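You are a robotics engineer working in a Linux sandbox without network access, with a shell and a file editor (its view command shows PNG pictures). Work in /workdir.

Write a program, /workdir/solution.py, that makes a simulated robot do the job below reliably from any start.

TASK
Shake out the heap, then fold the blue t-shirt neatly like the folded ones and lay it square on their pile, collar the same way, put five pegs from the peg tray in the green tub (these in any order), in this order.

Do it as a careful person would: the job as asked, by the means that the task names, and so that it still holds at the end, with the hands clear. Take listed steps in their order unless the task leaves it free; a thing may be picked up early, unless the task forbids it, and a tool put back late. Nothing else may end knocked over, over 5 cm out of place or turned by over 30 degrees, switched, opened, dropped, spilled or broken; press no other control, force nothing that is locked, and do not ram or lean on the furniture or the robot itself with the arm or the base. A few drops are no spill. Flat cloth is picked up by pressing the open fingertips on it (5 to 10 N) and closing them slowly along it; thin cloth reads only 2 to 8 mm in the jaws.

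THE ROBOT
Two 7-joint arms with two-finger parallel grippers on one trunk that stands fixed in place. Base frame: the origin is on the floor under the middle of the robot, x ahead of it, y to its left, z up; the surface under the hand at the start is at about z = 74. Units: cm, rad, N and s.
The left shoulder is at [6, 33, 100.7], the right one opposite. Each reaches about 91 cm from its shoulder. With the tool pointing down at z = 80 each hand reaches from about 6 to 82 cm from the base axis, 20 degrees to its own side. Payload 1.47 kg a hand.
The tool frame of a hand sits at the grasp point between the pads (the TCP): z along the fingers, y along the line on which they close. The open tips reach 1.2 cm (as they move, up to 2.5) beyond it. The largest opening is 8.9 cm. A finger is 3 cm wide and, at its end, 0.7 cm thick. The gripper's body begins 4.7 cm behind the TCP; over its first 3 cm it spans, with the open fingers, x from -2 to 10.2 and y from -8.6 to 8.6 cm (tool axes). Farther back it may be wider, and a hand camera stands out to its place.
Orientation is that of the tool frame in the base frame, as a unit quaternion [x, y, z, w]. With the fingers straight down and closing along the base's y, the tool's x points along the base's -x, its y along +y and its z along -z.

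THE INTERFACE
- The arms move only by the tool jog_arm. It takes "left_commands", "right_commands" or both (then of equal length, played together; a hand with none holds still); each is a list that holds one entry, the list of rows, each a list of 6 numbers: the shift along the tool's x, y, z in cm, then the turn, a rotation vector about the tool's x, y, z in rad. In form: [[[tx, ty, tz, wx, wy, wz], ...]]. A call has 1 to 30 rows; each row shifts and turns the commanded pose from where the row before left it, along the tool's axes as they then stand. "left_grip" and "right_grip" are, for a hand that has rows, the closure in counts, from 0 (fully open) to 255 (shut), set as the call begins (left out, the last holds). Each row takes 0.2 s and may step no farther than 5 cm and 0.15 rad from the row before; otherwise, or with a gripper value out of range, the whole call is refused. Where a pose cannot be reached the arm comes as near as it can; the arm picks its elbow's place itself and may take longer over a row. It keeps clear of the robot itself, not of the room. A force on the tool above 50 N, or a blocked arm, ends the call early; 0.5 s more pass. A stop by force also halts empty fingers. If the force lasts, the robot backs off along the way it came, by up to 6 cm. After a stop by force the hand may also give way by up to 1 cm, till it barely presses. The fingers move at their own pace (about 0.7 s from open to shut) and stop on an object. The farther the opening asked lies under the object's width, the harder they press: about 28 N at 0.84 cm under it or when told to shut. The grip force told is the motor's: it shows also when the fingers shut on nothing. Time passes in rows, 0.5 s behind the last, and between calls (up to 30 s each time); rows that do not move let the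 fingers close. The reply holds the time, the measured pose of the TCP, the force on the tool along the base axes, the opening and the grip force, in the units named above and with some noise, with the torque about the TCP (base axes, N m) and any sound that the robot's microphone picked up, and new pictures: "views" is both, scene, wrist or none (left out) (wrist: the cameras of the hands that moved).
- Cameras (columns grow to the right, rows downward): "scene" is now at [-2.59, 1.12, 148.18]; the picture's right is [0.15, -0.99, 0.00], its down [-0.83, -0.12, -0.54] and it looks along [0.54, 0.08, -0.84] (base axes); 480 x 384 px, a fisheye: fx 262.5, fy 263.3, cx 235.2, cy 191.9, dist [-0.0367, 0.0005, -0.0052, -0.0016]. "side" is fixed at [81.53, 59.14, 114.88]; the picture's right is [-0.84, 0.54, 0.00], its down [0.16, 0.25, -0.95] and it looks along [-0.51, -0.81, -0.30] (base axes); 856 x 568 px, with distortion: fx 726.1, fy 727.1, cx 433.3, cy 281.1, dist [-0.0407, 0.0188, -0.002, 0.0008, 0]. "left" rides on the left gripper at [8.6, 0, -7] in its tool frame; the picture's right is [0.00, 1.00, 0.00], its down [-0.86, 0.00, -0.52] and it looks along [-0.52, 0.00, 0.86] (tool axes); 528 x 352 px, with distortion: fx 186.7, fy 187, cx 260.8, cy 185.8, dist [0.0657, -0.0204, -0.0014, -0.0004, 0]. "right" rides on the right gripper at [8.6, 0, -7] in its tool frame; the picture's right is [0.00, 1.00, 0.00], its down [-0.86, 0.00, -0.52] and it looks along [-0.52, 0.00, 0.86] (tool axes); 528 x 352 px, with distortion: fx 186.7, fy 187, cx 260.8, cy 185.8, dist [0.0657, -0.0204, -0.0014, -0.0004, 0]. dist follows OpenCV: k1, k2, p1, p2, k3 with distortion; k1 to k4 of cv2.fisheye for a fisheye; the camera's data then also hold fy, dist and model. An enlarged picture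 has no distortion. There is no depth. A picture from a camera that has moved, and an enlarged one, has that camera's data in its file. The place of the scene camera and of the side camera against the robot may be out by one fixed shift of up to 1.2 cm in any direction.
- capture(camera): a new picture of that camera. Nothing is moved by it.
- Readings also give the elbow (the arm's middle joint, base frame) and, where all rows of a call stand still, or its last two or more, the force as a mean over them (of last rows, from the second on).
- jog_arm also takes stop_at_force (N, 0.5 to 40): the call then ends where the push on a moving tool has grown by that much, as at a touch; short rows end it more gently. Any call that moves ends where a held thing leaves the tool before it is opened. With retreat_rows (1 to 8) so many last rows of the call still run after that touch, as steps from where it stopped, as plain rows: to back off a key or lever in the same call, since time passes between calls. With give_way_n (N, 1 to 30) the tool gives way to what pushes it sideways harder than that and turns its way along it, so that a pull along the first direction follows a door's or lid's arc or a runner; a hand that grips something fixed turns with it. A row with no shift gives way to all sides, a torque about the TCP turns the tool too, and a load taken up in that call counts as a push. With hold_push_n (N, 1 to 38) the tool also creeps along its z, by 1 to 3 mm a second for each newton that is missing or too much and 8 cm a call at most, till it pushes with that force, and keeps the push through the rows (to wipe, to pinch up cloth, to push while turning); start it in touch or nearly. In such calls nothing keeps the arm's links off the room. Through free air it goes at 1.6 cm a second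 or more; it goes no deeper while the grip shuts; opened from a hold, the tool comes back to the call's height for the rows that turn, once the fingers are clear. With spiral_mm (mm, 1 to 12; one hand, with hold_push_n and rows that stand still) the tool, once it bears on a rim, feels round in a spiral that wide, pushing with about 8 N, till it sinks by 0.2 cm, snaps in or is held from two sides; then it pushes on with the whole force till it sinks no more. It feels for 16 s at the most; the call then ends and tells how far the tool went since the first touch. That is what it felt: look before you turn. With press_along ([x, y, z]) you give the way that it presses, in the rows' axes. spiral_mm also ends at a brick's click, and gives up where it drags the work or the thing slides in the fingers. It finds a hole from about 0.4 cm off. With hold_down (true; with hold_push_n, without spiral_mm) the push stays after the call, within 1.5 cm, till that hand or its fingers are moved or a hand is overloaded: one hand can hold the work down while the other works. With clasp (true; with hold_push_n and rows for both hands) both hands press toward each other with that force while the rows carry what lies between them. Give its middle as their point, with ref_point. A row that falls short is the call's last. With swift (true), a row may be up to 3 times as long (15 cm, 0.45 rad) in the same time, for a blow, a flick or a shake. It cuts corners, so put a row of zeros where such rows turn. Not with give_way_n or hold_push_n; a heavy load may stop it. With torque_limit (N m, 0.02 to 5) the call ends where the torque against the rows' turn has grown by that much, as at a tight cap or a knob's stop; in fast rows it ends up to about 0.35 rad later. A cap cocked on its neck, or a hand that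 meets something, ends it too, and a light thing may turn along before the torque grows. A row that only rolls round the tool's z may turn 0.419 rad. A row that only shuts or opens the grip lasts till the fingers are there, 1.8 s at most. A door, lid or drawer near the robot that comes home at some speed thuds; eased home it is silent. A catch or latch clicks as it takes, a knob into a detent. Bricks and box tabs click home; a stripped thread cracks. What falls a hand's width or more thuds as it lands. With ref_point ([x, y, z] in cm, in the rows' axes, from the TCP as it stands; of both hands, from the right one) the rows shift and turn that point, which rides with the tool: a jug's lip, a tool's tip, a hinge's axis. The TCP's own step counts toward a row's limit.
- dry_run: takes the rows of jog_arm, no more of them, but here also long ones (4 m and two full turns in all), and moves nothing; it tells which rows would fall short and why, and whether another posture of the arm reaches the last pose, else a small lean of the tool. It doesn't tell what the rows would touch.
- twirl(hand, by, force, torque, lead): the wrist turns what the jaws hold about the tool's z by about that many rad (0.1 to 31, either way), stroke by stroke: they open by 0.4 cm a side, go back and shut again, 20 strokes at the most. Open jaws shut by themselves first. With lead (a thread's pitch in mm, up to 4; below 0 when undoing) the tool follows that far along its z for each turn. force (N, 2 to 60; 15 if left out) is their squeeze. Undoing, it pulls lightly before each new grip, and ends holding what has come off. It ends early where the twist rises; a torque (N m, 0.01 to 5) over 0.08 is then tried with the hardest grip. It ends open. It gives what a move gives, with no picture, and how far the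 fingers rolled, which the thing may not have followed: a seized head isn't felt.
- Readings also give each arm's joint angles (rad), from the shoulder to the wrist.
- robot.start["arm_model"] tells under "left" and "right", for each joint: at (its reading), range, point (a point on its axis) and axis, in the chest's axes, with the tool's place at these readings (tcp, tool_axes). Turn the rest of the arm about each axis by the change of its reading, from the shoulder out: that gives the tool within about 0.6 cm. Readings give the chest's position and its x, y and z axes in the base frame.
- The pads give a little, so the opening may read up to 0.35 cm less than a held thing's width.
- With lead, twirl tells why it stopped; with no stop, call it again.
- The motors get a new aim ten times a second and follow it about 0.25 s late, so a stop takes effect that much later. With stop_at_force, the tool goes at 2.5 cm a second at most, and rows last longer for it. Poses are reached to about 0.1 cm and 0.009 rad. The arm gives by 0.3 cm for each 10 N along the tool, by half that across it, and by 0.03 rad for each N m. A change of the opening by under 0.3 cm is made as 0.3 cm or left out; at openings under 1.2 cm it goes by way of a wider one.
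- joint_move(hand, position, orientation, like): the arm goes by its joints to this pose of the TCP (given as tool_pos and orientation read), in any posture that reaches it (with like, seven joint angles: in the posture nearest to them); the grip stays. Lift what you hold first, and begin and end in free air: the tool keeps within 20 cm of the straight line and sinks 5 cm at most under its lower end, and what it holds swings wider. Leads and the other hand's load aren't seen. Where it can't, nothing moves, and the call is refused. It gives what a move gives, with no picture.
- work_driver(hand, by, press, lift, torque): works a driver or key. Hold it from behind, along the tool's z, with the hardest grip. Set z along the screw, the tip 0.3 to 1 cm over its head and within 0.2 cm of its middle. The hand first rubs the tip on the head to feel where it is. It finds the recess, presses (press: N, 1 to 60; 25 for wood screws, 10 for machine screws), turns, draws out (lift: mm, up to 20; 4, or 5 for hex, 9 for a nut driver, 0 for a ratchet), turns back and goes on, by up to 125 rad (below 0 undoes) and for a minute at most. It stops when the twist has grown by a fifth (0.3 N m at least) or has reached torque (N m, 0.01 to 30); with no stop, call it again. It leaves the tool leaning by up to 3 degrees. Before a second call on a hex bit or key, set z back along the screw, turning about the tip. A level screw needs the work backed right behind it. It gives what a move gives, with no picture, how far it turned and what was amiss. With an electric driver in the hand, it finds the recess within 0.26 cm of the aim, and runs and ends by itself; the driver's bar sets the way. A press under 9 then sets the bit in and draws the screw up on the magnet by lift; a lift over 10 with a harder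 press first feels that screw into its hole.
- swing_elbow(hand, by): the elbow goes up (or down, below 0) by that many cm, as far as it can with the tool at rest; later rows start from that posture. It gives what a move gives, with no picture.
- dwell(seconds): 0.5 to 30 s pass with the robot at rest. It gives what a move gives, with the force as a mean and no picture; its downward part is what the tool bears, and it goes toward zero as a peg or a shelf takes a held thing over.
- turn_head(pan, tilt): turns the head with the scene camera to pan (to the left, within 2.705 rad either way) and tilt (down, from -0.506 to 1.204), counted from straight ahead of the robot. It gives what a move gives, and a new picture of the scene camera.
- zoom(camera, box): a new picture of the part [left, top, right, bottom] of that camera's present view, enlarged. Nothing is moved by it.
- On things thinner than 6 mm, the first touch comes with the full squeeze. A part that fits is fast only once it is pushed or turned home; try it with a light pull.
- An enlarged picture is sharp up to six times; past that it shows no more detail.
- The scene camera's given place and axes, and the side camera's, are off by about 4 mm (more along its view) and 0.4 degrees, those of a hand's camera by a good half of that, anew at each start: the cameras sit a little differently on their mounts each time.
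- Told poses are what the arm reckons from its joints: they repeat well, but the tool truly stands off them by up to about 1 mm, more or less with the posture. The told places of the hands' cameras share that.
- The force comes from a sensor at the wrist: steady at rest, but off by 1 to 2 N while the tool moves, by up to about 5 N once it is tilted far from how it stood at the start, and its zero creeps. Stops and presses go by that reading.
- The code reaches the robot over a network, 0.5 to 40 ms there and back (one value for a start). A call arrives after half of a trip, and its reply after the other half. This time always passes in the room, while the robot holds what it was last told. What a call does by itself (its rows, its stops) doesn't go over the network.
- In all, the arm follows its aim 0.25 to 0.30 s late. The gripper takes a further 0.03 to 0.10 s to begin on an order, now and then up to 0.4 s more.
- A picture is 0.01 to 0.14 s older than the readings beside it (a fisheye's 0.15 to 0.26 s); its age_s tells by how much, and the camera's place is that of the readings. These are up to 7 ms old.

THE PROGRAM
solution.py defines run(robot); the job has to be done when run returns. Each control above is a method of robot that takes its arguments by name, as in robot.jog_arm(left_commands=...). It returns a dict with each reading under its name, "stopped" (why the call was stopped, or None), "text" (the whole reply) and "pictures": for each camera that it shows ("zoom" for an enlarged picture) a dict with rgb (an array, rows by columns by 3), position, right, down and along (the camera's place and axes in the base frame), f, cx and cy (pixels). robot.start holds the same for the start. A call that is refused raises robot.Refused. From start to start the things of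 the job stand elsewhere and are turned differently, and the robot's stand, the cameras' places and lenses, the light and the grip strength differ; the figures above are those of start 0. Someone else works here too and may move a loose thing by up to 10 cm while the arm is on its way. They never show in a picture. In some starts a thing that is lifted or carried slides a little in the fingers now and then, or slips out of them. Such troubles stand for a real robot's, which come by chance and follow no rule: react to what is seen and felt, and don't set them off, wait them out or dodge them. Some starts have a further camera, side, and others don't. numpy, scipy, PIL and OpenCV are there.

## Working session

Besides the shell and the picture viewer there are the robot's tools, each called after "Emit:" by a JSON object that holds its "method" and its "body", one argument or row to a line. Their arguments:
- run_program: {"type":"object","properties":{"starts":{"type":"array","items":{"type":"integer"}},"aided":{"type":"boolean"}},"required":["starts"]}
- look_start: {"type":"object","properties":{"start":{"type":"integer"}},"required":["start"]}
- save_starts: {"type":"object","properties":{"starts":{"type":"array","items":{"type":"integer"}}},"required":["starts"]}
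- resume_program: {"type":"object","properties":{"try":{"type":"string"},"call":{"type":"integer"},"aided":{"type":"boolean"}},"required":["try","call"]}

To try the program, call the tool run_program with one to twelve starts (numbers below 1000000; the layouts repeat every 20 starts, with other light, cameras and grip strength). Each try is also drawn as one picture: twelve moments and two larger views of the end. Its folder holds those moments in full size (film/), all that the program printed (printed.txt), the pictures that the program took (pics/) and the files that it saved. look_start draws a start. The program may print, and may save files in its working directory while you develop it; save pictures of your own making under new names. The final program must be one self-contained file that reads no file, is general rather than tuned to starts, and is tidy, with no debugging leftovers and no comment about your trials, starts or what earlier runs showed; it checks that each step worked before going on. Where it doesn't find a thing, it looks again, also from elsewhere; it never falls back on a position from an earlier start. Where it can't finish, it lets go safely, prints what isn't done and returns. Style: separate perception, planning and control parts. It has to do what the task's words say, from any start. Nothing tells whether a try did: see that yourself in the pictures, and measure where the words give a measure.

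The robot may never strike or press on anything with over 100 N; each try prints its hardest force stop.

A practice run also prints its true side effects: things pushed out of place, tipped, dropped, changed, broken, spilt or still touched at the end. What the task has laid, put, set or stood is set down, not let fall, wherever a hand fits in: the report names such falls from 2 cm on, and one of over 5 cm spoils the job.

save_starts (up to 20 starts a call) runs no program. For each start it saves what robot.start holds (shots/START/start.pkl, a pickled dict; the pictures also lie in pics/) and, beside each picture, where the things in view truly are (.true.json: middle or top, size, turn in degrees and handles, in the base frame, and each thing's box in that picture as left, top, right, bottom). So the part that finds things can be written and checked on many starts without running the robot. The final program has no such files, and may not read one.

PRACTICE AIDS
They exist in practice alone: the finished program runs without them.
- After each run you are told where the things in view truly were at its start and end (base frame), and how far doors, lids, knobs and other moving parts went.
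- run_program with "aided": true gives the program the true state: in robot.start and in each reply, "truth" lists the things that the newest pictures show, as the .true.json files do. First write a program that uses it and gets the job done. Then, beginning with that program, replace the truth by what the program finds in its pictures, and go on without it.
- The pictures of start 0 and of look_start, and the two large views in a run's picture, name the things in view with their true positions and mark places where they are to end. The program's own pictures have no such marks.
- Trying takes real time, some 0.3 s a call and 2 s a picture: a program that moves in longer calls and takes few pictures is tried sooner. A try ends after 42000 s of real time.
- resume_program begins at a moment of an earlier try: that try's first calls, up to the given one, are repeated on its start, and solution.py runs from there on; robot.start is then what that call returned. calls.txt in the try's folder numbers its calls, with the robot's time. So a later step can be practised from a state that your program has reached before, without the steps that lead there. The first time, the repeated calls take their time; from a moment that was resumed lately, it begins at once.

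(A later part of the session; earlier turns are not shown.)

```bash
cd /workdir; cat dev/src/f_job.py
```

```text
# --------------------------------------------------------------------- job

PEGS = 5
SLOTS = (-2.6, 2.6, 0, -1.3, 1.3)  # where the pegs go, across the tub
FRONT_CONTRAST = 0.02      # how clearly the neck's seam shows on a shirt that lies on its back
ALLOWANCE = vec(1.2, 1.3)  # the creases are set this much farther apart than the pile is long and wide
TAB = 3.9                  # how much of the pinched edge falls outward as the shirt is let go on the pile
SLANT = 0.045              # the right crease is set at this angle, since its far end rolls inward
OVERHANG = 2.5             # how far the shirt may reach beyond the pile
THICKNESS = 4.8            # how high it may stand on the pile
COLLAR_OFFSET = 3.6        # how far its neckline may lie off the middle
LAST_ATTEMPT = 1100        # the latest time at which the shirt is begun anew, in s


class Job:
    """The steps of the task."""

    def __init__(self, robot):
        self.arms = Arms(robot)
        self.room, self.stacked = None, False
        self.strokes = []  # those by which the linen tray has left its place
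        self.slant = 0     # 1 while the hands have the hem with their fingers closed toward its corners
        self.fault = None  #DEV

    def inject(self, number, hand=None):  #DEV
        if self.fault == number:  #DEV
            self.fault = None; log('INJECT', number, hand)  #DEV
            if hand: self.arms.still([hand], jaws=3); self.arms.still([hand], 4); self.arms.still([hand], jaws=0); raise Trouble('injected slip')  #DEV
            return True  #DEV

    @property
    def middle(self):
        return plan_middle(self.room)

    # looking

    def search(self, hand, find, name):
        """Looks for a thing with the head, then with a hand's camera from several places."""
        side = SIDE[hand]
        thing = find(self.arms.zoom(Box((48, side * 42), 0, (52, 70)).corners()))
        for spot in ((48, side * 36), (66, side * 33), (48, 5), (68, side * 5)):
            if not thing:
                self.arms.take_posture({hand: aim(spot, 106)})
                thing = find(self.arms.capture(hand))
        if not thing:
            raise Trouble(name + " can't be found")
        return thing

    def home_in(self, hand, find, name, guess, z, ahead=0.0, tolerance=2.5):
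        """Brings a hand over a thing and finds it with that hand's camera, until it is where it was expected."""
        for _ in range(6):
            goal = {hand: aim(guess.at(ahead, 0), z, guess.yaw)}
            if hand in self.arms.holding or norm(self.arms.tip(hand)[:2] - guess.origin) < 12:
                self.arms.lift(goal)
                self.arms.move(goal)
            else:
                self.arms.take_posture(goal)
            picture = self.arms.capture(hand)
            thing = find(picture, window(guess.origin, norm(guess.size) / 2 + 11))
            if thing and norm(thing.origin - guess.origin) < tolerance and abs(wrap(thing.yaw - guess.yaw, np.pi)) < 0.3:
                return thing, picture
            guess = thing or self.search(hand, lambda picture: find(picture, WHOLE_TABLE), name)
        raise Trouble(name + " can't be made out")

    def see_pile(self, guess, top, right=-np.inf):
        """The pile and its tray, as far as they lie to the left of a y."""
        self.arms.still(["left"], jaws=8)
        find = lambda picture, box: find_pile(picture, top - 0.3, (*box[:2], max(box[2], right), box[3]))
        pile, picture = self.home_in("left", find, "the pile", guess, top + 27, ahead=6)
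        return pile, find_linen_tray(picture, pile)

    def see(self, z=TABLE + 0.6, wide=False):
        """The loose shirt as it lies now."""
        half = 62 if wide else 39
        picture = self.arms.zoom([self.middle.at(-6, half), self.middle.at(-6, -half), self.middle.at(72, 0)])
        return Cloth(picture, self.room, self.arms.links(), z)

    def survey(self):
        """Finds the things on the table with the hands' cameras and sets the head's camera right by them."""
        arms = self.arms
        arms.park()
        arms.look()
        pile = self.search("left", lambda picture: find_pile(picture, TABLE + 3), "the pile")
        arms.take_posture({"left": aim(pile.origin, TABLE + 22)})
        arms.move({"left": aim(pile.origin, TABLE + 13)}, jaws={"left": 0})
        arms.move({"left": aim(pile.origin, TABLE + 1)}, stop_at_force=3)
        top = arms.tip("left")[2]
        arms.move({"left": aim(pile.origin, TABLE + 16)})
        pile, tray = self.see_pile(pile, top)
        seen = find_pile(arms.zoom(Box(pile.origin, 0, (52, 48)).corners()), top - 0.3, window(pile.origin, 28))
        shift = outline_shift(arms.view, seen.outline, pile.outline) if seen else np.zeros(2)
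        anchors = [(vec(*pile.at(8, 4) + shift, top), vec(*pile.at(8, 4), top))] if seen else []

        row = Box.around(np.vstack([peg.corners() for peg in self.search("right", find_pegs, "the pegs")]))
        arms.take_posture({"right": aim(row.origin + [1, 3], TABLE + 22)})
        picture = arms.capture("right")
        pegs = find_pegs(picture, window(row.origin, 24), 0.1) or self.search("right", find_pegs, "the pegs")
        peg_tray = find_peg_tray(picture, pegs)
        tub = self.search("right", find_tub, "the tub")
        tub = self.home_in("right", find_tub, "the tub", tub, TABLE + 20, tolerance=4)[0]
        arms.park(["right"])
        seen = find_pegs(arms.zoom(Box(peg_tray.origin, 0, (30, 34)).corners()), window(peg_tray.origin, 18), 0.1)
        if len(seen) == len(pegs):
            anchors.append([vec(*np.mean([peg.origin for peg in some], 0), PEG_LEVEL) for some in (seen, pegs)])
        if anchors:
            arms.mount_error = find_mount_error(arms.view, *np.array(anchors).transpose(1, 0, 2))
        arms.park()
        edge = find_table_edge(arms.zoom(Box((25, 8), 0, (30, 44)).corners()), 8)
        self.room = Room(edge, pile, top, tray, peg_tray, tub, len(pegs))
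        log('survey edge', edge, 'top', top, 'pile', pile, 'tray', tray, 'pegs', peg_tray, 'tub', tub, 'middle', self.middle, 'lane', plan_lane(self.room))  #DEV
        self.fault = next((f for p, f in (((50.8, 62.8, 38.3, -28.7), 0), ((50.4, 54.5, 39.1, -29.9), 4), ((47.6, 54.9, 33.7, -31.2), 4), ((61.3, 62.4, 35.8, -36.1), 6), ((50.1, 62.1, 33.8, -27), 6), ((43.7, 57.8, 34.6, -32.8), 5)) if norm(np.r_[pile.origin, peg_tray.origin] - p) < 1.5), globals().get('FORCED')); log('VARIANT', self.fault)  #DEV
        log('   anchors', [a - b for a, b in anchors], arms.mount_error[:3], np.degrees(arms.mount_error[3:]))  #DEV

    # shaking out

    def trail(self, hand, yaw):
        """Shakes the shirt from one hand and draws it out on the table, so that what hung lowest lies nearest."""
        arms, middle, ahead = self.arms, self.middle, 3.3 * abs(yaw)
        start = Frame((self.room.edge, min(middle.origin[1], 5)), 0) if hand == "left" else middle
        at = lambda frame, u, v, z: {hand: aim(frame.at(u, SIDE[hand] * v), TABLE + z, yaw)}
        arms.move({hand: arms.shifted(hand, z=10)}, at(middle, 22, 4, 50), at(middle, 19, 4, 78))
        arms.shake(vec(0, 0, 11), 3)
        arms.note('hang'); log('   yaw', yaw)  #DEV
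        arms.move(at(start, 9 + ahead, 1, 77), at(middle, 28 + ahead, 7, 50), at(middle, 48 + ahead / 3, 11, 33),
                  at(middle, 55, 13, 20), step=4)

    def take_far_end(self, pinch):
        """Trails the shirt from the hand that has pinched it, and takes the end that hung lowest with the other."""
        arms, hand = self.arms, pinch.hand
        self.trail(hand, pinch.hanging_yaw())
        arms.note('trailed')  #DEV
        arms.pinch([pinch_farthest(OTHER[hand], self.see(), self.room, arms.tip(hand)[:2])])

    def shake_open(self, offset):
        """Holds the shirt up taut, shakes it and lays it down away from the robot, without letting go.

        Gives how far apart the hands got.
        """
        arms, frame = self.arms, Frame(self.middle.origin + offset, 0)
        at = lambda u, half, z: abreast(frame, u, half, z)
        half = np.clip(arms.span() / 2 - 2, 12, 21)
        arms.move({hand: arms.shifted(hand, z=6) for hand in SIDE}, at(22, half, TABLE + 40), at(19, half, HANG))
        arms.tighten(2.4, 4)
        half = arms.span() / 2 - 0.9
        arms.move(at(19, half, HANG))
        arms.shake(vec(9, 0, 6), 2)
        arms.note('two-hand hang')  #DEV
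        arms.move(at(8, half, HANG), at(8, half, HANG - 10), at(34, half, TABLE + 33), at(51, min(half, 24), TABLE + 13),
                  at(54, min(half, 21), TABLE + 5), step=4)
        arms.note('laid')  #DEV
        return 2 * half

    def bring_hem_out(self):
        """Shakes the shirt open. Gives its outline, the point between the hands and pinches at its hem, if that shows."""
        arms, offset = self.arms, np.zeros(2)
        for _ in range(2):
            span = self.shake_open(offset)
            cloth, held = self.see(), (arms.tip("left") + arms.tip("right"))[:2] / 2
            corners = find_hem(cloth, held) if span > 2 * HALF_WIDTH - 3 else None
            pinches = corners and pinch_hem(corners, cloth, self.room, 0)
            log('   laid span', span, 'corners', bool(corners), 'pinches', bool(pinches), 'hem side', hem_side(cloth, held), 'sleeve', [hung_by_sleeve(cloth, held, hand) for hand in SIDE])  #DEV
            if pinches and self.inject(4): pinches = corners = None  #DEV
            if pinches or not corners:
                break
            offset = np.clip(self.middle.at(19, 0) - np.mean(list(corners.values()), 0), [-4, -8], [4, 8])
        return cloth, held, pinches

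    def take_hem(self, pinch, at_hem):
        """Picks the shirt up, at a corner of its hem or else at a sleeve, and regrasps it until the hands have the hem.

        The keeper is the hand that has a corner of it. Once the other has a sleeve, the keeper takes the second sleeve,
        and held by both sleeves the shirt shows its whole hem. If not, it is tangled and is hung from one hand again.
        """
        arms, keeper = self.arms, None
        arms.pinch([pinch])
        for _ in range(8):
            if len(arms.holding) == 1:
                self.take_far_end(pinch)
                keeper, sleeve = (pinch.hand, None) if at_hem else (OTHER[pinch.hand], pinch.hand)
            cloth, held, pinches = self.bring_hem_out()
            if pinches:
                arms.release(SIDE)
                self.slant = 0
                return arms.pinch(pinches)
            if not keeper:
                log('   TANGLED')  #DEV
                arms.release([OTHER[sleeve]])
                arms.park([OTHER[sleeve]])
                at_hem = False
                continue
            keeper = hem_side(cloth, held) or keeper
            if sleeve == OTHER[keeper] or hung_by_sleeve(cloth, held, OTHER[keeper]):
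                keeper, sleeve = None, keeper
            else:
                sleeve = OTHER[keeper]
            log('   next', sleeve, 'keeper', keeper)  #DEV
            pinch = pinch_below(sleeve, cloth, self.room, held)
            arms.release([sleeve])
            arms.pinch([pinch])
        raise Trouble("the shirt's hem did not come out")

    def hang_by_hem(self, lane):
        """Lifts the shirt by its hem, pulls that straight and shakes it. Gives half the distance between the hands."""
        arms, foot, inward = self.arms, Frame((self.room.edge, lane.origin[1]), 0), self.slant * QUARTER
        now = wrap(bearing(arms.tip("left") - arms.tip("right")) - QUARTER)
        half, centre = np.clip(arms.span() / 2 - 1, 17, 20.5), (arms.tip("left") + arms.tip("right"))[:2] / 2
        arms.move({hand: arms.shifted(hand, z=7) for hand in SIDE},
                  abreast(Frame((centre + foot.at(22, 0)) / 2, now / 2), 0, half, TABLE + 26, inward),
                  abreast(foot, 22, half, TABLE + 45, inward), abreast(foot, 20, half, HANG, inward))
        arms.tighten(3.6, 1.6, widest=50)
        half = arms.span() / 2 - 0.25
        arms.move(abreast(foot, 20, half, HANG, inward))
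        arms.shake(vec(9, 0, 7), 2)
        arms.note('hem hang')  #DEV
        return half

    def lay_out(self, lane, half):
        """Lays the upper part of the shirt, held by its hem, along the lane."""
        end, inward = min(53, 85 - lane.origin[0]), self.slant * QUARTER
        self.arms.move(abreast(lane, 1, half, HANG, inward), abreast(lane, 2, half, HANG - 6, inward),
                       abreast(lane, end, half, TABLE + 14, self.slant * 1.05), step=3.5)
        self.arms.note('hem lay')  #DEV

    def front_is_up(self, body):
        picture = self.arms.zoom(Box(body.at(6, 0), 0, (26, 30)).corners())
        contrast = find_scoop(picture, body, TABLE + 0.8, 2)[0]
        t = self.arms.truth(); front = t and t['own_corners'][0][1] < t['own_corners'][1][1]; log('   FACING', f'{contrast:.4f}', 'truth front', front)  #DEV
        return contrast > FRONT_CONTRAST

    def change_hands(self, lane, half):
        """Turns the hanging shirt round: lays its hem down sideways and takes each corner with the other hand."""
        arms, foot, k = self.arms, Frame((self.room.edge, lane.origin[1]), 0), self.slant
        end = Frame((self.room.edge + 5.5 + half, max(self.room.free_strip()[0] + 8, -7)), -QUARTER)
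        arms.move(abreast(foot, 43, half, TABLE + 31, k * QUARTER), abreast(foot, 24, half, HANG - 6, k * QUARTER))
        arms.move(abreast(Frame(end.at(-20, -3), -0.3), 0, half, TABLE + 52, k * QUARTER),
                  abreast(Frame(end.at(-26, -1), -0.9), 0, half, TABLE + 37, k * QUARTER),
                  abreast(end, -28, half, TABLE + 25, k * QUARTER), abreast(end, -8, half, TABLE + 8, k * 1.0),
                  abreast(end, -3, half, TABLE + 3, k * 0.8), abreast(end, 0, half, TABLE + 2.4, k * 0.8), step=3.5)
        arms.note('sideways')  #DEV
        arms.release(SIDE, dict.fromkeys(SIDE, 2 * end.u))
        arms.park()
        cloth, self.slant = self.see(), 1
        corners = {hand: cloth.tip(end.u - side * end.v, end.at(1.5, -side * (half + 0.5)), 6) for hand, side in SIDE.items()}
        pinches = all(corner is not None for corner in corners.values()) and pinch_hem(corners, cloth, self.room, 1)
        if not pinches:
            raise Trouble("the hem's corners can't be reached")
        arms.pinch(pinches)

    def spread(self, drawn_out):
        """Shakes the shirt out and lays it on its front, still held by its hem. Gives its frame.

        A heap is taken where it sticks out sideways. A shirt that lies drawn out has its hem nearest.
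        """
        cloth, far = self.see(wide=True), self.middle.at(60, 0)
        self.take_hem(pinch_farthest("left", cloth, self.room, far) if drawn_out else pinch_sideways(cloth, self.room),
                      at_hem=drawn_out)
        wanted = lane = plan_lane(self.room)
        failures, corrected = 0, False
        for _ in range(7):
            if failures > 1:
                break
            half = self.hang_by_hem(lane)
< truncated lines 263-450 >
        arms.still(["left"], jaws=2.2)
        arms.move(rim(self.room.tray, 4.5), rim(self.room.tray, 13.5))
        return arrived

    def stroke(self, grip, way):
        """Brings the linen tray to the end of a way, with a new look and a new grip where it does not follow."""
        room = self.room
        for _ in range(5):
            passed = np.argmin([norm(frame.origin - room.tray.origin) + 20 * abs(frame.yaw - room.tray.yaw) for frame in way])
            if self.slide_tray(grip, way[min(passed + 1, len(way) - 1):]):
                return
            self.see_tray(grip[1])
            if norm(room.tray.origin - way[-1].origin) < 2.5 and abs(room.tray.yaw - way[-1].yaw) < 0.15:
                return
        raise Trouble("the linen tray did not come along")

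    def bring_pile(self, cloth):
        """Brings the pile beside the folded shirt, to where both hands reach it, with its collar to the left."""
        room, limit = self.room, cloth.points[:, 1].max()
        room.pile, room.tray = self.see_pile(room.pile, room.top)
        log('   pile', room.pile, 'tray', room.tray)  #DEV
        for grip, way in plan_tray_strokes(room, limit):
            self.strokes.append((grip, way))
            self.stroke(grip, way)
        room.pile = self.see_pile(room.pile, room.top, limit + 3)[0]
        room.tray = Box(room.tray.at(room.tray.local(room.pile.origin)[0], 0), room.tray.yaw, room.tray.size)
        log('   pile', room.pile, 'tray', room.tray)  #DEV

    def pinch_packet(self, frame):
        """Pinches the folded shirt's right edge through all its layers. Gives a frame along that edge and the places."""
        self.arms.park()
        cloth, packet = self.see_packet(frame)
        length = packet.size[0]
        points = {hand: packet.at(u, 1.6 - cloth.reach(packet, 1, -1, u, 1.5))
                  for hand, u in (("left", 11.3 - length / 2), ("right", length / 2 - 3))}
        if np.isnan(list(points.values())).any():
            raise Trouble("the folded shirt's edge is not in sight")
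        edge = Frame((points["left"] + points["right"]) / 2, packet.yaw)
        base = Frame(edge.at(edge.local(packet.origin)[0], 0), edge.yaw)
        self.arms.pinch([Pinch(hand, point, -base.v, base.yaw, 5.6, z=TABLE + 0.5) for hand, point in points.items()])
        return base, {hand: base.local(point) for hand, point in points.items()}

    def lay_on_pile(self, places, neck):
        """Lays the shirt, which hangs from its right edge, on the pile in an S: the left flap, then the rest over it.

        The neck hangs so far below the fingertips. In the end they pat down the places that they have pinched.
        """
        arms, pile, top = self.arms, self.room.pile, self.room.top
        base, half = Frame(pile.at(0.3, 0), pile.yaw - np.pi), (pile.size + ALLOWANCE)[1] / 2
        end = half - TAB + np.clip((neck - half + TAB) / 2, -1.2, 1.2)
        turning, height = -half - 1, end + half + 1.5
        hold = lambda v, z, lag=0.3, hanging=True: along_edge(base, places, v, top + z, lag, hanging)
        arms.move(hold(turning + 45 - height, 45), step=2)
        arms.still(SIDE, 3)
        self.inject(1, 'right')  #DEV
        arms.note('above'); log('   neck', neck, 'end', end, places); self.shot(top + 22)  #DEV
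        arms.move(hold(turning, height), step=1.5)
        arms.note('turning'); self.shot(top + 12)  #DEV
        arms.move(hold(end - 6, 8.2, 0.15, False), hold(end, 2.2, 0, False), step=1.5)
        arms.note('put'); self.shot(top + 3)  #DEV
        arms.release(SIDE, opening=2.6)
        self.stacked = True
        arms.move(hold(end + 3.5, 4.2, 0, False), hold(half + 2, 12, 0, False), step=1.2)
        arms.call('capture', camera='scene'); arms.note('unpatted'); log('     ', arms.truth())  #DEV
        arms.move(hold(half - 2.2, 7, 0, False), jaws=dict.fromkeys(SIDE, 0))
        arms.move(hold(half - 2.2, 1.2, 0, False), step=1.5, stop_at_force=3)
        arms.note('patted')  #DEV

    def stack(self, frame, neck):
        """Lifts the folded shirt by its right edge and lays it on the pile, which turns its front up."""
        self.bring_pile(self.see_packet(frame)[0])
        base, places = self.pinch_packet(frame)
        self.arms.move(along_edge(base, places, 2, TABLE + 7),
                       along_edge(Frame(base.at(-2, 11), -0.3), places, 0, TABLE + 25),
                       along_edge(Frame((46, base.origin[1] + 20), -1), places, 0, TABLE + 46, 0.15), step=2)
        self.arms.note('packet hang'); self.shot(TABLE + 25)  #DEV
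        if self.fault == 3: self.arms.still(['left'], jaws=3); self.inject(3, 'right')  #DEV
        self.lay_on_pile(places, neck)

    def shot(self, z):  #DEV
        arms = self.arms; c = (arms.tip('left') + arms.tip('right')) / 2; h = max(c[2] - z, 6)  #DEV
        p = arms.view.project(np.array([(c[0] + a, c[1] + b, z + d) for a in (-22, 8) for b in (-22, 26) for d in (-h, h)]))  #DEV
        arms.call('zoom', camera='scene', box=[int(x) for x in np.r_[np.clip(p.min(0), 0, (480, 384)), np.clip(p.max(0), 0, (480, 384))]])  #DEV
        with suppress(Trouble): arms.call('capture', camera='side')  #DEV
    def inspect(self):
        """Looks at the stack from above its collar and from above its other half. Gives what is amiss, or None."""
        arms, pile, top = self.arms, self.room.pile, self.room.top
        arms.lift(SIDE)
        arms.park(["right"])
        arms.still(["left"], jaws=8)
        pictures = []
        for u in (9, -11):
            arms.take_posture({"left": aim(pile.at(u, 0), top + 27, pile.yaw)})
            pictures.append(arms.capture("left"))
        import pickle; pickle.dump(dict(pics=[p.data for p in pictures], pile=(pile.origin, pile.yaw, pile.size), top=top, truth=arms.reply.get('truth')), open(f'stack{arms.calls}.pkl', 'wb')); pictures = pictures[:2]  #DEV
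        arms.park()  #DEV
        contrast, scoop = find_scoop(pictures[0], Frame(pile.at(pile.size[0] / 2, 0), pile.yaw + np.pi), top + 2, 8)
        beyond = max(find_overhang(picture, pile, top + 2, end) for picture, end in zip(pictures, (1, -1)))
        log('   STACK scoop', f'{contrast:.4f}', scoop, 'beyond', beyond, 'height', find_height(pictures, pile, top))  #DEV
        arms.zoom(Box(pile.origin, 0, (50, 46)).corners()); arms.note('released'); log('     ', arms.truth(), [t for t in arms.reply.get('truth', []) if 'folded' in t['name']][:1])  #DEV
        with suppress(Trouble): arms.call('capture', camera='side')  #DEV
        if contrast < 0.6 * FRONT_CONTRAST or abs(scoop[1]) > COLLAR_OFFSET:
            return "the shirt's collar is not in the middle on top"
        if beyond > OVERHANG:
            return "the shirt does not lie square on the pile"
        return "the shirt does not lie smooth" if find_height(pictures, pile, top) > THICKNESS else None

    def clear_tray(self):
        """Lifts the shirt off the pile or away from the linen tray, and draws it out on the table."""
        arms, room = self.arms, self.room
        pinches = [Pinch("left", room.pile.at(u, 0), room.pile.v, opening=6.5, z=room.top + 2) for u in (-8, 0)]
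        if not self.stacked:
            with suppress(Trouble):
                pinches[0] = pinch_sideways(self.see(wide=True), room)
        hand = self.pinch_either(pinches)
        self.stacked = False
        at = lambda u, v, z: {hand: aim(self.middle.at(u, v), TABLE + z)}
        arms.move({hand: arms.shifted(hand, z=20)}, at(22, 18 * (hand == "left"), 62), at(19, 2 * SIDE[hand], 78))
        arms.shake(vec(0, 0, 11), 3)
        arms.note('cleared'); arms.call('capture', camera='scene')  #DEV
        arms.move(at(12, 0, 77), at(28, 0, 52), at(48, 0, 26), at(54, 0, 3), step=4)
        self.let_go()
        arms.call('capture', camera='scene'); arms.note('laid down')  #DEV

    def pinch_either(self, pinches):
        """Tries one pinch and, if that gets nothing, the other. Gives the hand that holds."""
        try:
            self.arms.pinch(pinches[:1])
        except Trouble:
            self.let_go()
            self.arms.pinch(pinches[1:])
        return min(self.arms.holding)

    def return_tray(self):
        """Slides the linen tray back the way it came, and looks whether it is in its place."""
        while self.strokes:
            grip, way = self.strokes[-1]
            self.stroke(grip, way[::-1])
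            if len(self.strokes) == 1:
                self.see_tray(grip[1])
                if norm(self.room.tray.origin - way[0].origin) > 3 or abs(self.room.tray.yaw - way[0].yaw) > 0.2:
                    self.stroke(grip, way[:1])
            self.strokes.pop()
        self.arms.park()

    # pegs

    def loose_pegs(self, picture, box=WHOLE_TABLE):
        """The pegs that are not in the tub, the one nearest to the middle of a window first."""
        pegs = find_pegs(picture, box, 0.1 if box[1] - box[0] < 50 else 0.2)
        return sorted((peg for peg in pegs if self.room.tub.gap(peg.origin) > 0.5),
                      key=lambda peg: norm(peg.origin - [np.mean(box[:2]), np.mean(box[2:])]))

    def see_pegs(self, closely):
        """The loose pegs as the head sees them; where it sees none, a hand's camera may look again."""
        arms, room = self.arms, self.room
        arms.park()
        picture = arms.zoom(Box(room.peg_tray.origin + [10, 8], 0, (52, 64)).corners())
        room.tub = find_tub(picture) or room.tub
        pegs = self.loose_pegs(picture)
        if closely and not pegs:
            with suppress(Trouble):
                return self.search("right", self.loose_pegs, "a peg")
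        return pegs

    def move_peg(self, guess, slot):
        """Puts the loose peg that is nearest to a guess in the tub. Tells whether it got there."""
        arms, room = self.arms, self.room
        nearest = lambda picture, box: next(iter(self.loose_pegs(picture, box)), None)
        peg = self.home_in("right", nearest, "a peg", guess, TABLE + 12, tolerance=1.2)[0]
        arms.move({"right": aim(peg.origin, TABLE + 3.5, peg.yaw)}, jaws={"right": 3.2})
        arms.move({"right": aim(peg.origin, TABLE + 0.8, peg.yaw)}, step=1.5, stop_at_force=6)
        if arms.tip("right")[2] < TABLE + 1.6:
            arms.still(["right"], jaws=0.8)
        arms.note('peg')  #DEV
        if not 1.1 < arms.opening("right") < 2.3:
            arms.still(["right"], jaws=3.2)
            return False
        arms.holding.add("right")
        room.tub = self.home_in("right", find_tub, "the tub", room.tub, TABLE + 13)[0]
        place = lambda z: {"right": aim(room.tub.at(0, slot), z, room.tub.yaw)}
        arms.move(place(TABLE + 5))
        arms.move(place(TABLE + 0.8), step=1.5, stop_at_force=3)
        arrived = arms.opening("right") > 1.1
        arms.note('in tub')  #DEV
        arms.release(["right"], opening=2.6)
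        arms.lift(["right"])
        return arrived

    def put_pegs(self):
        """Puts five pegs in the tub, with a look before each and after the last."""
        done = 0
        for _ in range(3 * PEGS):
            loose = self.see_pegs(closely=done < PEGS)
            log('   loose pegs', len(loose), 'done', done)  #DEV
            done = min(done, max(self.room.pegs, PEGS) - len(loose))
            if done >= PEGS or not loose:
                break
            try:
                done += self.move_peg(loose[0], SLOTS[max(done, 0)])
            except Trouble:
                log('TROUBLE peg', sys.exc_info()[1])  #DEV
                self.let_go()
        self.arms.park()
        if done < PEGS:
            raise Trouble("not all five pegs are known to lie in the tub")

    # the whole

    def let_go(self):
        """Sets down what the hands still hold, in the middle of the table, and puts them aside."""
        arms = self.arms
        for _ in range(3):
            try:
                arms.holding = {hand for hand in arms.holding if 0.1 < arms.opening(hand) < 2.3}
                empty = set(SIDE) - arms.holding
                if empty:
                    arms.release(empty, opening=3)
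                    arms.park(empty)
                if any(arms.tip(hand)[2] > TABLE + 4 for hand in arms.holding):
                    half = min(arms.span() / 2, 14) if len(arms.holding) == 2 else 0
                    z = max(arms.tip(hand)[2] for hand in arms.holding)
                    for u, height in ((22, max(z, TABLE + 20)), (40, TABLE + 16), (44, TABLE + 3)):
                        aims = abreast(self.middle, u, half, height)
                        arms.move({hand: np.r_[aims[hand][:3], arms.aims[hand][3], 0, 0] for hand in arms.holding})
                if arms.holding:
                    arms.release(arms.holding, opening=3)
                return arms.park()
            except Trouble:
                log('TROUBLE let_go', sys.exc_info()[1])  #DEV
                continue

    def shirt(self):
        """Shakes out, folds and stacks the shirt, and begins anew if that goes wrong. Gives what is amiss, or None."""
        amiss = None
        for _ in range(5):
            if self.arms.state["clock"] > LAST_ATTEMPT:
                break
            try:
                at_tray = bool(self.strokes)
                if self.inject(6): at_tray = True  #DEV
                if at_tray:
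                    self.clear_tray()
                    self.return_tray()
                self.stack(*self.fold(self.spread(drawn_out=at_tray)))
                amiss = self.inspect()
                if self.inject(0): amiss = 'injected'  #DEV
                if not amiss:
                    break
                log('AMISS', amiss)  #DEV
            except Trouble as trouble:
                amiss = str(trouble)
                log('TROUBLE', amiss); self.arms.note('trouble'); self.arms.call('capture', camera='scene')  #DEV
                self.let_go()
        return amiss

    def attempt(self, step):
        """Does a step. Where it can't be done, lets go and gives the reason."""
        try:
            step()
        except Trouble as trouble:
            self.let_go()
            return str(trouble)
        return None

    def do(self):
        """Does the whole task. Gives what is not done."""
        lost = self.attempt(self.survey)
        if lost:
            return [lost, "the shirt is not folded", "the pegs are not in the tub"]
        undone = [self.shirt()]
        if self.attempt(self.return_tray):
            undone.append("the linen tray is not back in its place")
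        if not self.stacked:
            undone.append("the shirt is not on the pile, and so the pegs are left in their tray")
        else:
            undone.append(self.attempt(self.put_pegs))
        return [reason for reason in undone if reason]


def run(robot):
    job = Job(robot)
    for reason in job.do():
        print("Not done:", reason)
    job.arms.note('end')  #DEV
_run = run  #DEV
def run(robot):  #DEV
    try: _run(robot)  #DEV
    except Exception: import traceback; log(traceback.format_exc()); raise  #DEV
```

View /workdir/tmp/a.png

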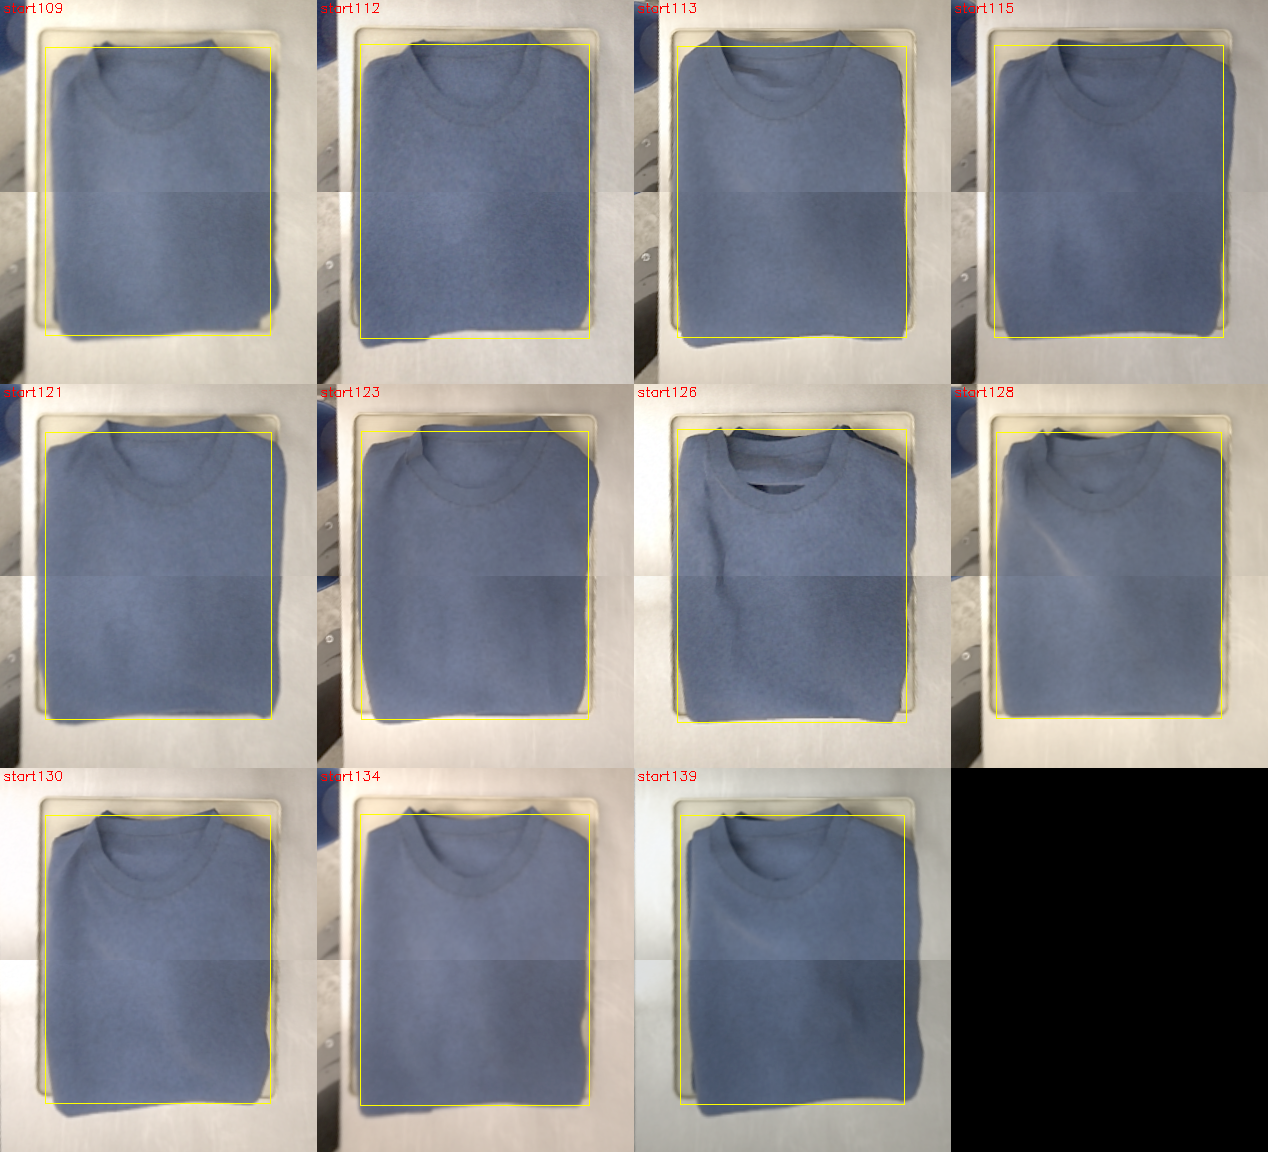

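```bash
cd /workdir; sed -n 255,452p dev/src/f_job.py
```

```text
        self.take_hem(pinch_farthest("left", cloth, self.room, far) if drawn_out else pinch_sideways(cloth, self.room),
                      at_hem=drawn_out)
        wanted = lane = plan_lane(self.room)
        failures, corrected = 0, False
        for _ in range(7):
            if failures > 1:
                break
            half = self.hang_by_hem(lane)
            if half < 19:
                log('   not the hem: narrow', half)  #DEV
                self.change_hands(lane, max(half, 17))
                failures += 1
                continue
            self.lay_out(lane, half)
            body = find_body(self.see(), lane)
            if self.fault == 5: body = None; failures += 1; self.inject(5)  #DEV
            if body is None:
                failures += 1
                lane = Frame(wanted.at(2, 0), 0)
            elif self.front_is_up(body):
                self.change_hands(lane, half)
            elif has_room(self.room, body) or corrected and body.origin[0] > self.room.edge - 0.5:
                return body
            else:
                miss = (wanted.origin - body.origin) * [1, 0.8]
                lane, corrected = Frame(lane.origin + np.clip(miss, [0, -5], [4, 5]), 0), True
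                log('   no room, lane', lane)  #DEV
        raise Trouble("the shirt did not come to lie flat")

    # folding

    def follow(self, flap):
        """Looks where the shirt has slid to while the hands have a flap. Gives its outline, unless the arms hide it."""
        with suppress(Trouble):
            cloth = self.see(TABLE + 1)
            if flap.rest is not None:
                flap.shirt = track(cloth, flap.shirt, flap.rest)
            return cloth

    def turn_over(self, flap, corrections):
        """Carries a raised flap over, draws it on until the crease is in its place, and lets it go."""
        arms = self.arms
        arms.move(flap.aims(0, 0.85), flap.aims(-0.55, 0.5), flap.aims(-1, 0.12), step=2.4)
        for _ in range(corrections):
            cloth = self.follow(flap)
            beyond = cloth and flap.overshoot(cloth)
            log('   overshoot', beyond, 'further', flap.further, 'tension', arms.tension())  #DEV
            if not beyond or max(beyond.values()) < 0.45 and min(beyond.values()) > -1:
                break
            again = bool(min(beyond.values()) < -1)
            for hand, error in beyond.items():
                flap.further[hand] += np.clip(1.7 * error, -8, 8) - 2 * again if again else np.clip(1.7 * error, -0.5, 8)
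            if max(flap.further.values()) > 7:
                raise Trouble("a crease does not come to its place")
            flap.slacken(np.clip(0.2 * (arms.tension() - 3), 0, 1))
            arms.move(*[flap.aims(-0.3, 0.6), flap.aims(0.15, 0.85), flap.aims(-0.55, 0.5)] * again,
                      flap.aims(-1, 0.12), step=2)
        arms.move(flap.aims(-1, 0), step=1.5)
        arms.release(SIDE, dict.fromkeys(SIDE, -2.2 * flap.crease.u), 2.2)
        arms.park()

    def fold_across(self, body, length):
        """Folds the hem, which the hands hold, back to the shoulders, a little to the left to spare the right sleeve."""
        arms, flap = self.arms, Flap(body, Frame((length, 0), 0), (-19, 19), 8)
        log('   hands in body', [body.local(arms.tip(hand)[:2]) for hand in SIDE])  #DEV
        for hand, side in SIDE.items():
            flap.hold(hand, body.at(DROP, 0.7 + side * arms.span() / 2), body.yaw - side * self.slant * 1.05, turns=self.slant)
        flap.slacken(1.1)
        arms.move(flap.aims(0.4, 0.65), step=2.5)
        self.turn_over(flap, corrections=5)
        arms.note('crossed')  #DEV
        return flap.shirt

    def see_folded(self, guess, across):
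        """The shirt that is folded to its length: its outline, its frame and that length."""
        cloth = self.see(TABLE + 1)
        frame = find_folded(cloth, guess, across)
        length = np.nanmedian([cloth.reach(frame, 0, 1, v) for v in np.linspace(*across, 7)])
        log('   folded', frame, 'length', length, [cloth.reach(frame, 0, 1, v) for v in (20, 12, 0, -12, -20)], 'left', [cloth.reach(frame, 1, 1, u) for u in range(4, 36, 5)], 'right', [cloth.reach(frame, 1, -1, u) for u in range(4, 36, 5)])  #DEV
        if not abs(length - self.room.pile.size[0] - 1.5) < 3:
            raise Trouble("the shirt is not folded to its length")
        return cloth, frame, length

    def pinch_flap(self, cloth, frame, length, hand, offset, slant=0.0):
        """Pinches the side that lies toward a hand: that hand at its far corner, the other one at its sleeve."""
        side, outline = SIDE[hand], frame.local(cloth.points)
        end = np.nanmin([cloth.reach(frame, 0, 1, side * 19), length + 2])
        corner = pinch_side(hand, side, frame, cloth, self.room, np.arange(end - 2.4, end - 9, -0.5),
                            yaw=frame.yaw, opening=4.4, z=TABLE + 0.3)
        sleeve = pinch_shoulder(OTHER[hand], side, frame, cloth, self.room, opening=4.4, lean=0.5)
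        self.arms.pinch([sleeve, corner])
        flap = Flap(frame, Frame((0, side * (offset - 6 * slant)), side * (QUARTER + slant)),
                    sorted((-side * 7, -side * (length - 2))), 2, rest=outline[side * outline[:, 1] < 3])
        flap.hold(hand, corner.point - 1.8 * corner.outward, *corner.aim[3:5])
        flap.hold(sleeve.hand, sleeve.point, *sleeve.aim[3:5])
        return flap

    def draw_sleeve_out(self, flap):
        """Draws the right sleeve outward until the shirt begins to follow."""
        arms, before = self.arms, flap.crease
        outward = unit(before.u + 0.25 * flap.shirt.u)
        arms.move({"left": arms.shifted("left", z=3.5), "right": arms.shifted("right", z=0.6)})
        level = flap.shirt.local(arms.tip("left")[:2])[0]
        start = flap.shirt.at(level, 0)
        for _ in range(4):
            goal = arms.shifted("left", 2 * outward)
            if (goal[:2] - start) @ before.u > 33 or norm(goal[:2] - SHOULDER["left"][:2]) > REACH + 2:
                break
            arms.move({"left": goal}, step=1)
            self.follow(flap)
            if (flap.shirt.at(level, 0) - start) @ before.u > 0.4:
                break
        flap.hold("left", arms.tip("left")[:2] + 0.5 * before.u, *arms.aims["left"][3:5])
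        arms.note('sleeve out'); log('   places', flap.places)  #DEV

    def slide_right(self, flap, shift):
        """Draws the whole shirt to the right by its raised flap. The collar lags a little behind the hands."""
        flat = flap.aims(1, 0)
        raised = lambda by: {hand: goal + vec(0, -by, 8, 0, 0, 0) for hand, goal in flat.items()}
        self.arms.move(raised(-3.5), raised(shift - 2.8), step=1.6)
        flap.shirt = Frame(flap.shirt.origin + shift * vec(0.17, -0.8), flap.shirt.yaw)
        self.arms.note('slid'); log('   shift', shift, 'expected', flap.shirt)  #DEV
        self.follow(flap)

    def fold_right(self, frame, offset):
        """Folds the right side in, with its sleeve, at an offset from the collar's middle."""
        flap = self.pinch_flap(*self.see_folded(frame, (-18, 18)), "right", offset, SLANT)
        self.draw_sleeve_out(flap)
        flap.slacken(0.6)
        shift = plan_slide(self.room, flap.shirt)
        if shift > 1.5:
            self.slide_right(flap, shift)
        else:
            self.arms.move(flap.aims(0.8, 0.4), step=2.2)
        self.inject(2, 'left')  #DEV
        flap.slacken(1.3, ["right"])
        self.turn_over(flap, corrections=5)
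        self.arms.note('side right')  #DEV
        return flap.shirt

    def fold(self, frame):
        """Folds the shirt to the size of the pile. Gives its frame, and how far its neck lies from its right edge."""
        length, width = self.room.pile.size + ALLOWANCE
        offset = width / 2 - TAB
        frame = self.fold_right(self.fold_across(frame, length), offset - 0.7)
        cloth, frame, length = self.see_folded(frame, (-2, 19))
        edge = find_edge(cloth, frame, 1, -1, np.arange(8.0, 32))
        log('   right edge', edge)  #DEV
        if not edge or abs(edge[0] + 12 * edge[1] - offset) > 2.2 or abs(edge[1]) > 0.15:
            raise Trouble("the first side did not stay folded")
        flap = self.pinch_flap(cloth, frame, length, "left", width / 2)
        flap.slacken(1)
        self.arms.move(flap.aims(0.8, 0.4), step=2.2)
        self.turn_over(flap, corrections=0)
        self.arms.note('side left')  #DEV
        return frame, edge[0] + 6 * edge[1] - 0.2

    # stacking

    def see_packet(self, frame):
        """The outline and the rectangle of the folded shirt."""
        cloth = self.see(TABLE + 1)
        packet = find_packet(cloth, frame)
        log('   packet', packet, 'collar', packet and find_collar(cloth, frame, 5), 'gap', packet and packet.gap(cloth.points).max())  #DEV
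        if not packet or np.any(np.abs(packet.size - self.room.pile.size - [1.5, 0]) > [3, 7]):
            raise Trouble("the shirt is not folded to the size of the pile")
        return cloth, packet

    def see_tray(self, side):
        """Finds the linen tray again, by its pile and from above the rim on one side."""
        arms, room = self.arms, self.room
        pile = self.see_pile(room.pile, room.top + 1.5 * self.stacked)[0]
        pile = Box(pile.origin, room.pile.yaw + wrap(pile.yaw - room.pile.yaw, np.pi), room.pile.size)
        guess = room.tray.moved(room.pile, pile)
        arms.move({"left": aim(guess.at(6, side * 12), room.top + 24, guess.yaw)})
        room.put_tray(find_rim(arms.capture("left"), guess, side))
        log('   seen', pile, 'guess', guess, 'rim', room.tray)  #DEV

    def slide_tray(self, grip, way):
        """Slides the linen tray, with its pile, along a way. Tells whether the fingers kept their hold on its rim."""
        arms, tray = self.arms, self.room.tray
        rim = lambda frame, height, wider=0: on_rim(frame, tray.size[1] + wider, grip, height)
        holds = lambda: 0.25 < arms.opening("left") < 0.8 and arms.tip("left")[2] < TABLE + 1.3
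        arms.take_posture(rim(tray, 14))
        arms.move(rim(tray, 3), jaws={"left": 2.2})
        if not arms.move(rim(tray, 0), step=2, stop_at_force=5) and arms.tip("left")[2] > TABLE + 1:
            arms.move(rim(tray, 2.5, 0.8), rim(tray, 0, 0.8), step=2, stop_at_force=10)
        arms.still(["left"], jaws=0)
        arms.note('rim')  #DEV
        arrived = holds()
        for start, end in zip([tray] + way, way):
            if arrived:
                arrived = arms.move(*[rim(frame, 0.3) for frame in between(start, end)], step=1, stop_at_force=35) and holds()
                hand = Frame(arms.tip("left")[:2], arms.aims["left"][3])
                self.room.put_tray(Frame(hand.at(-grip[0], -grip[1] * tray.size[1] / 2), hand.yaw))
                arms.note('slid tray'); log('   torque', arms.state['left_wrist_torque'], arrived, arms.state['stopped'])  #DEV
        arms.still(["left"], jaws=2.2)
        arms.move(rim(self.room.tray, 4.5), rim(self.room.tray, 13.5))
```

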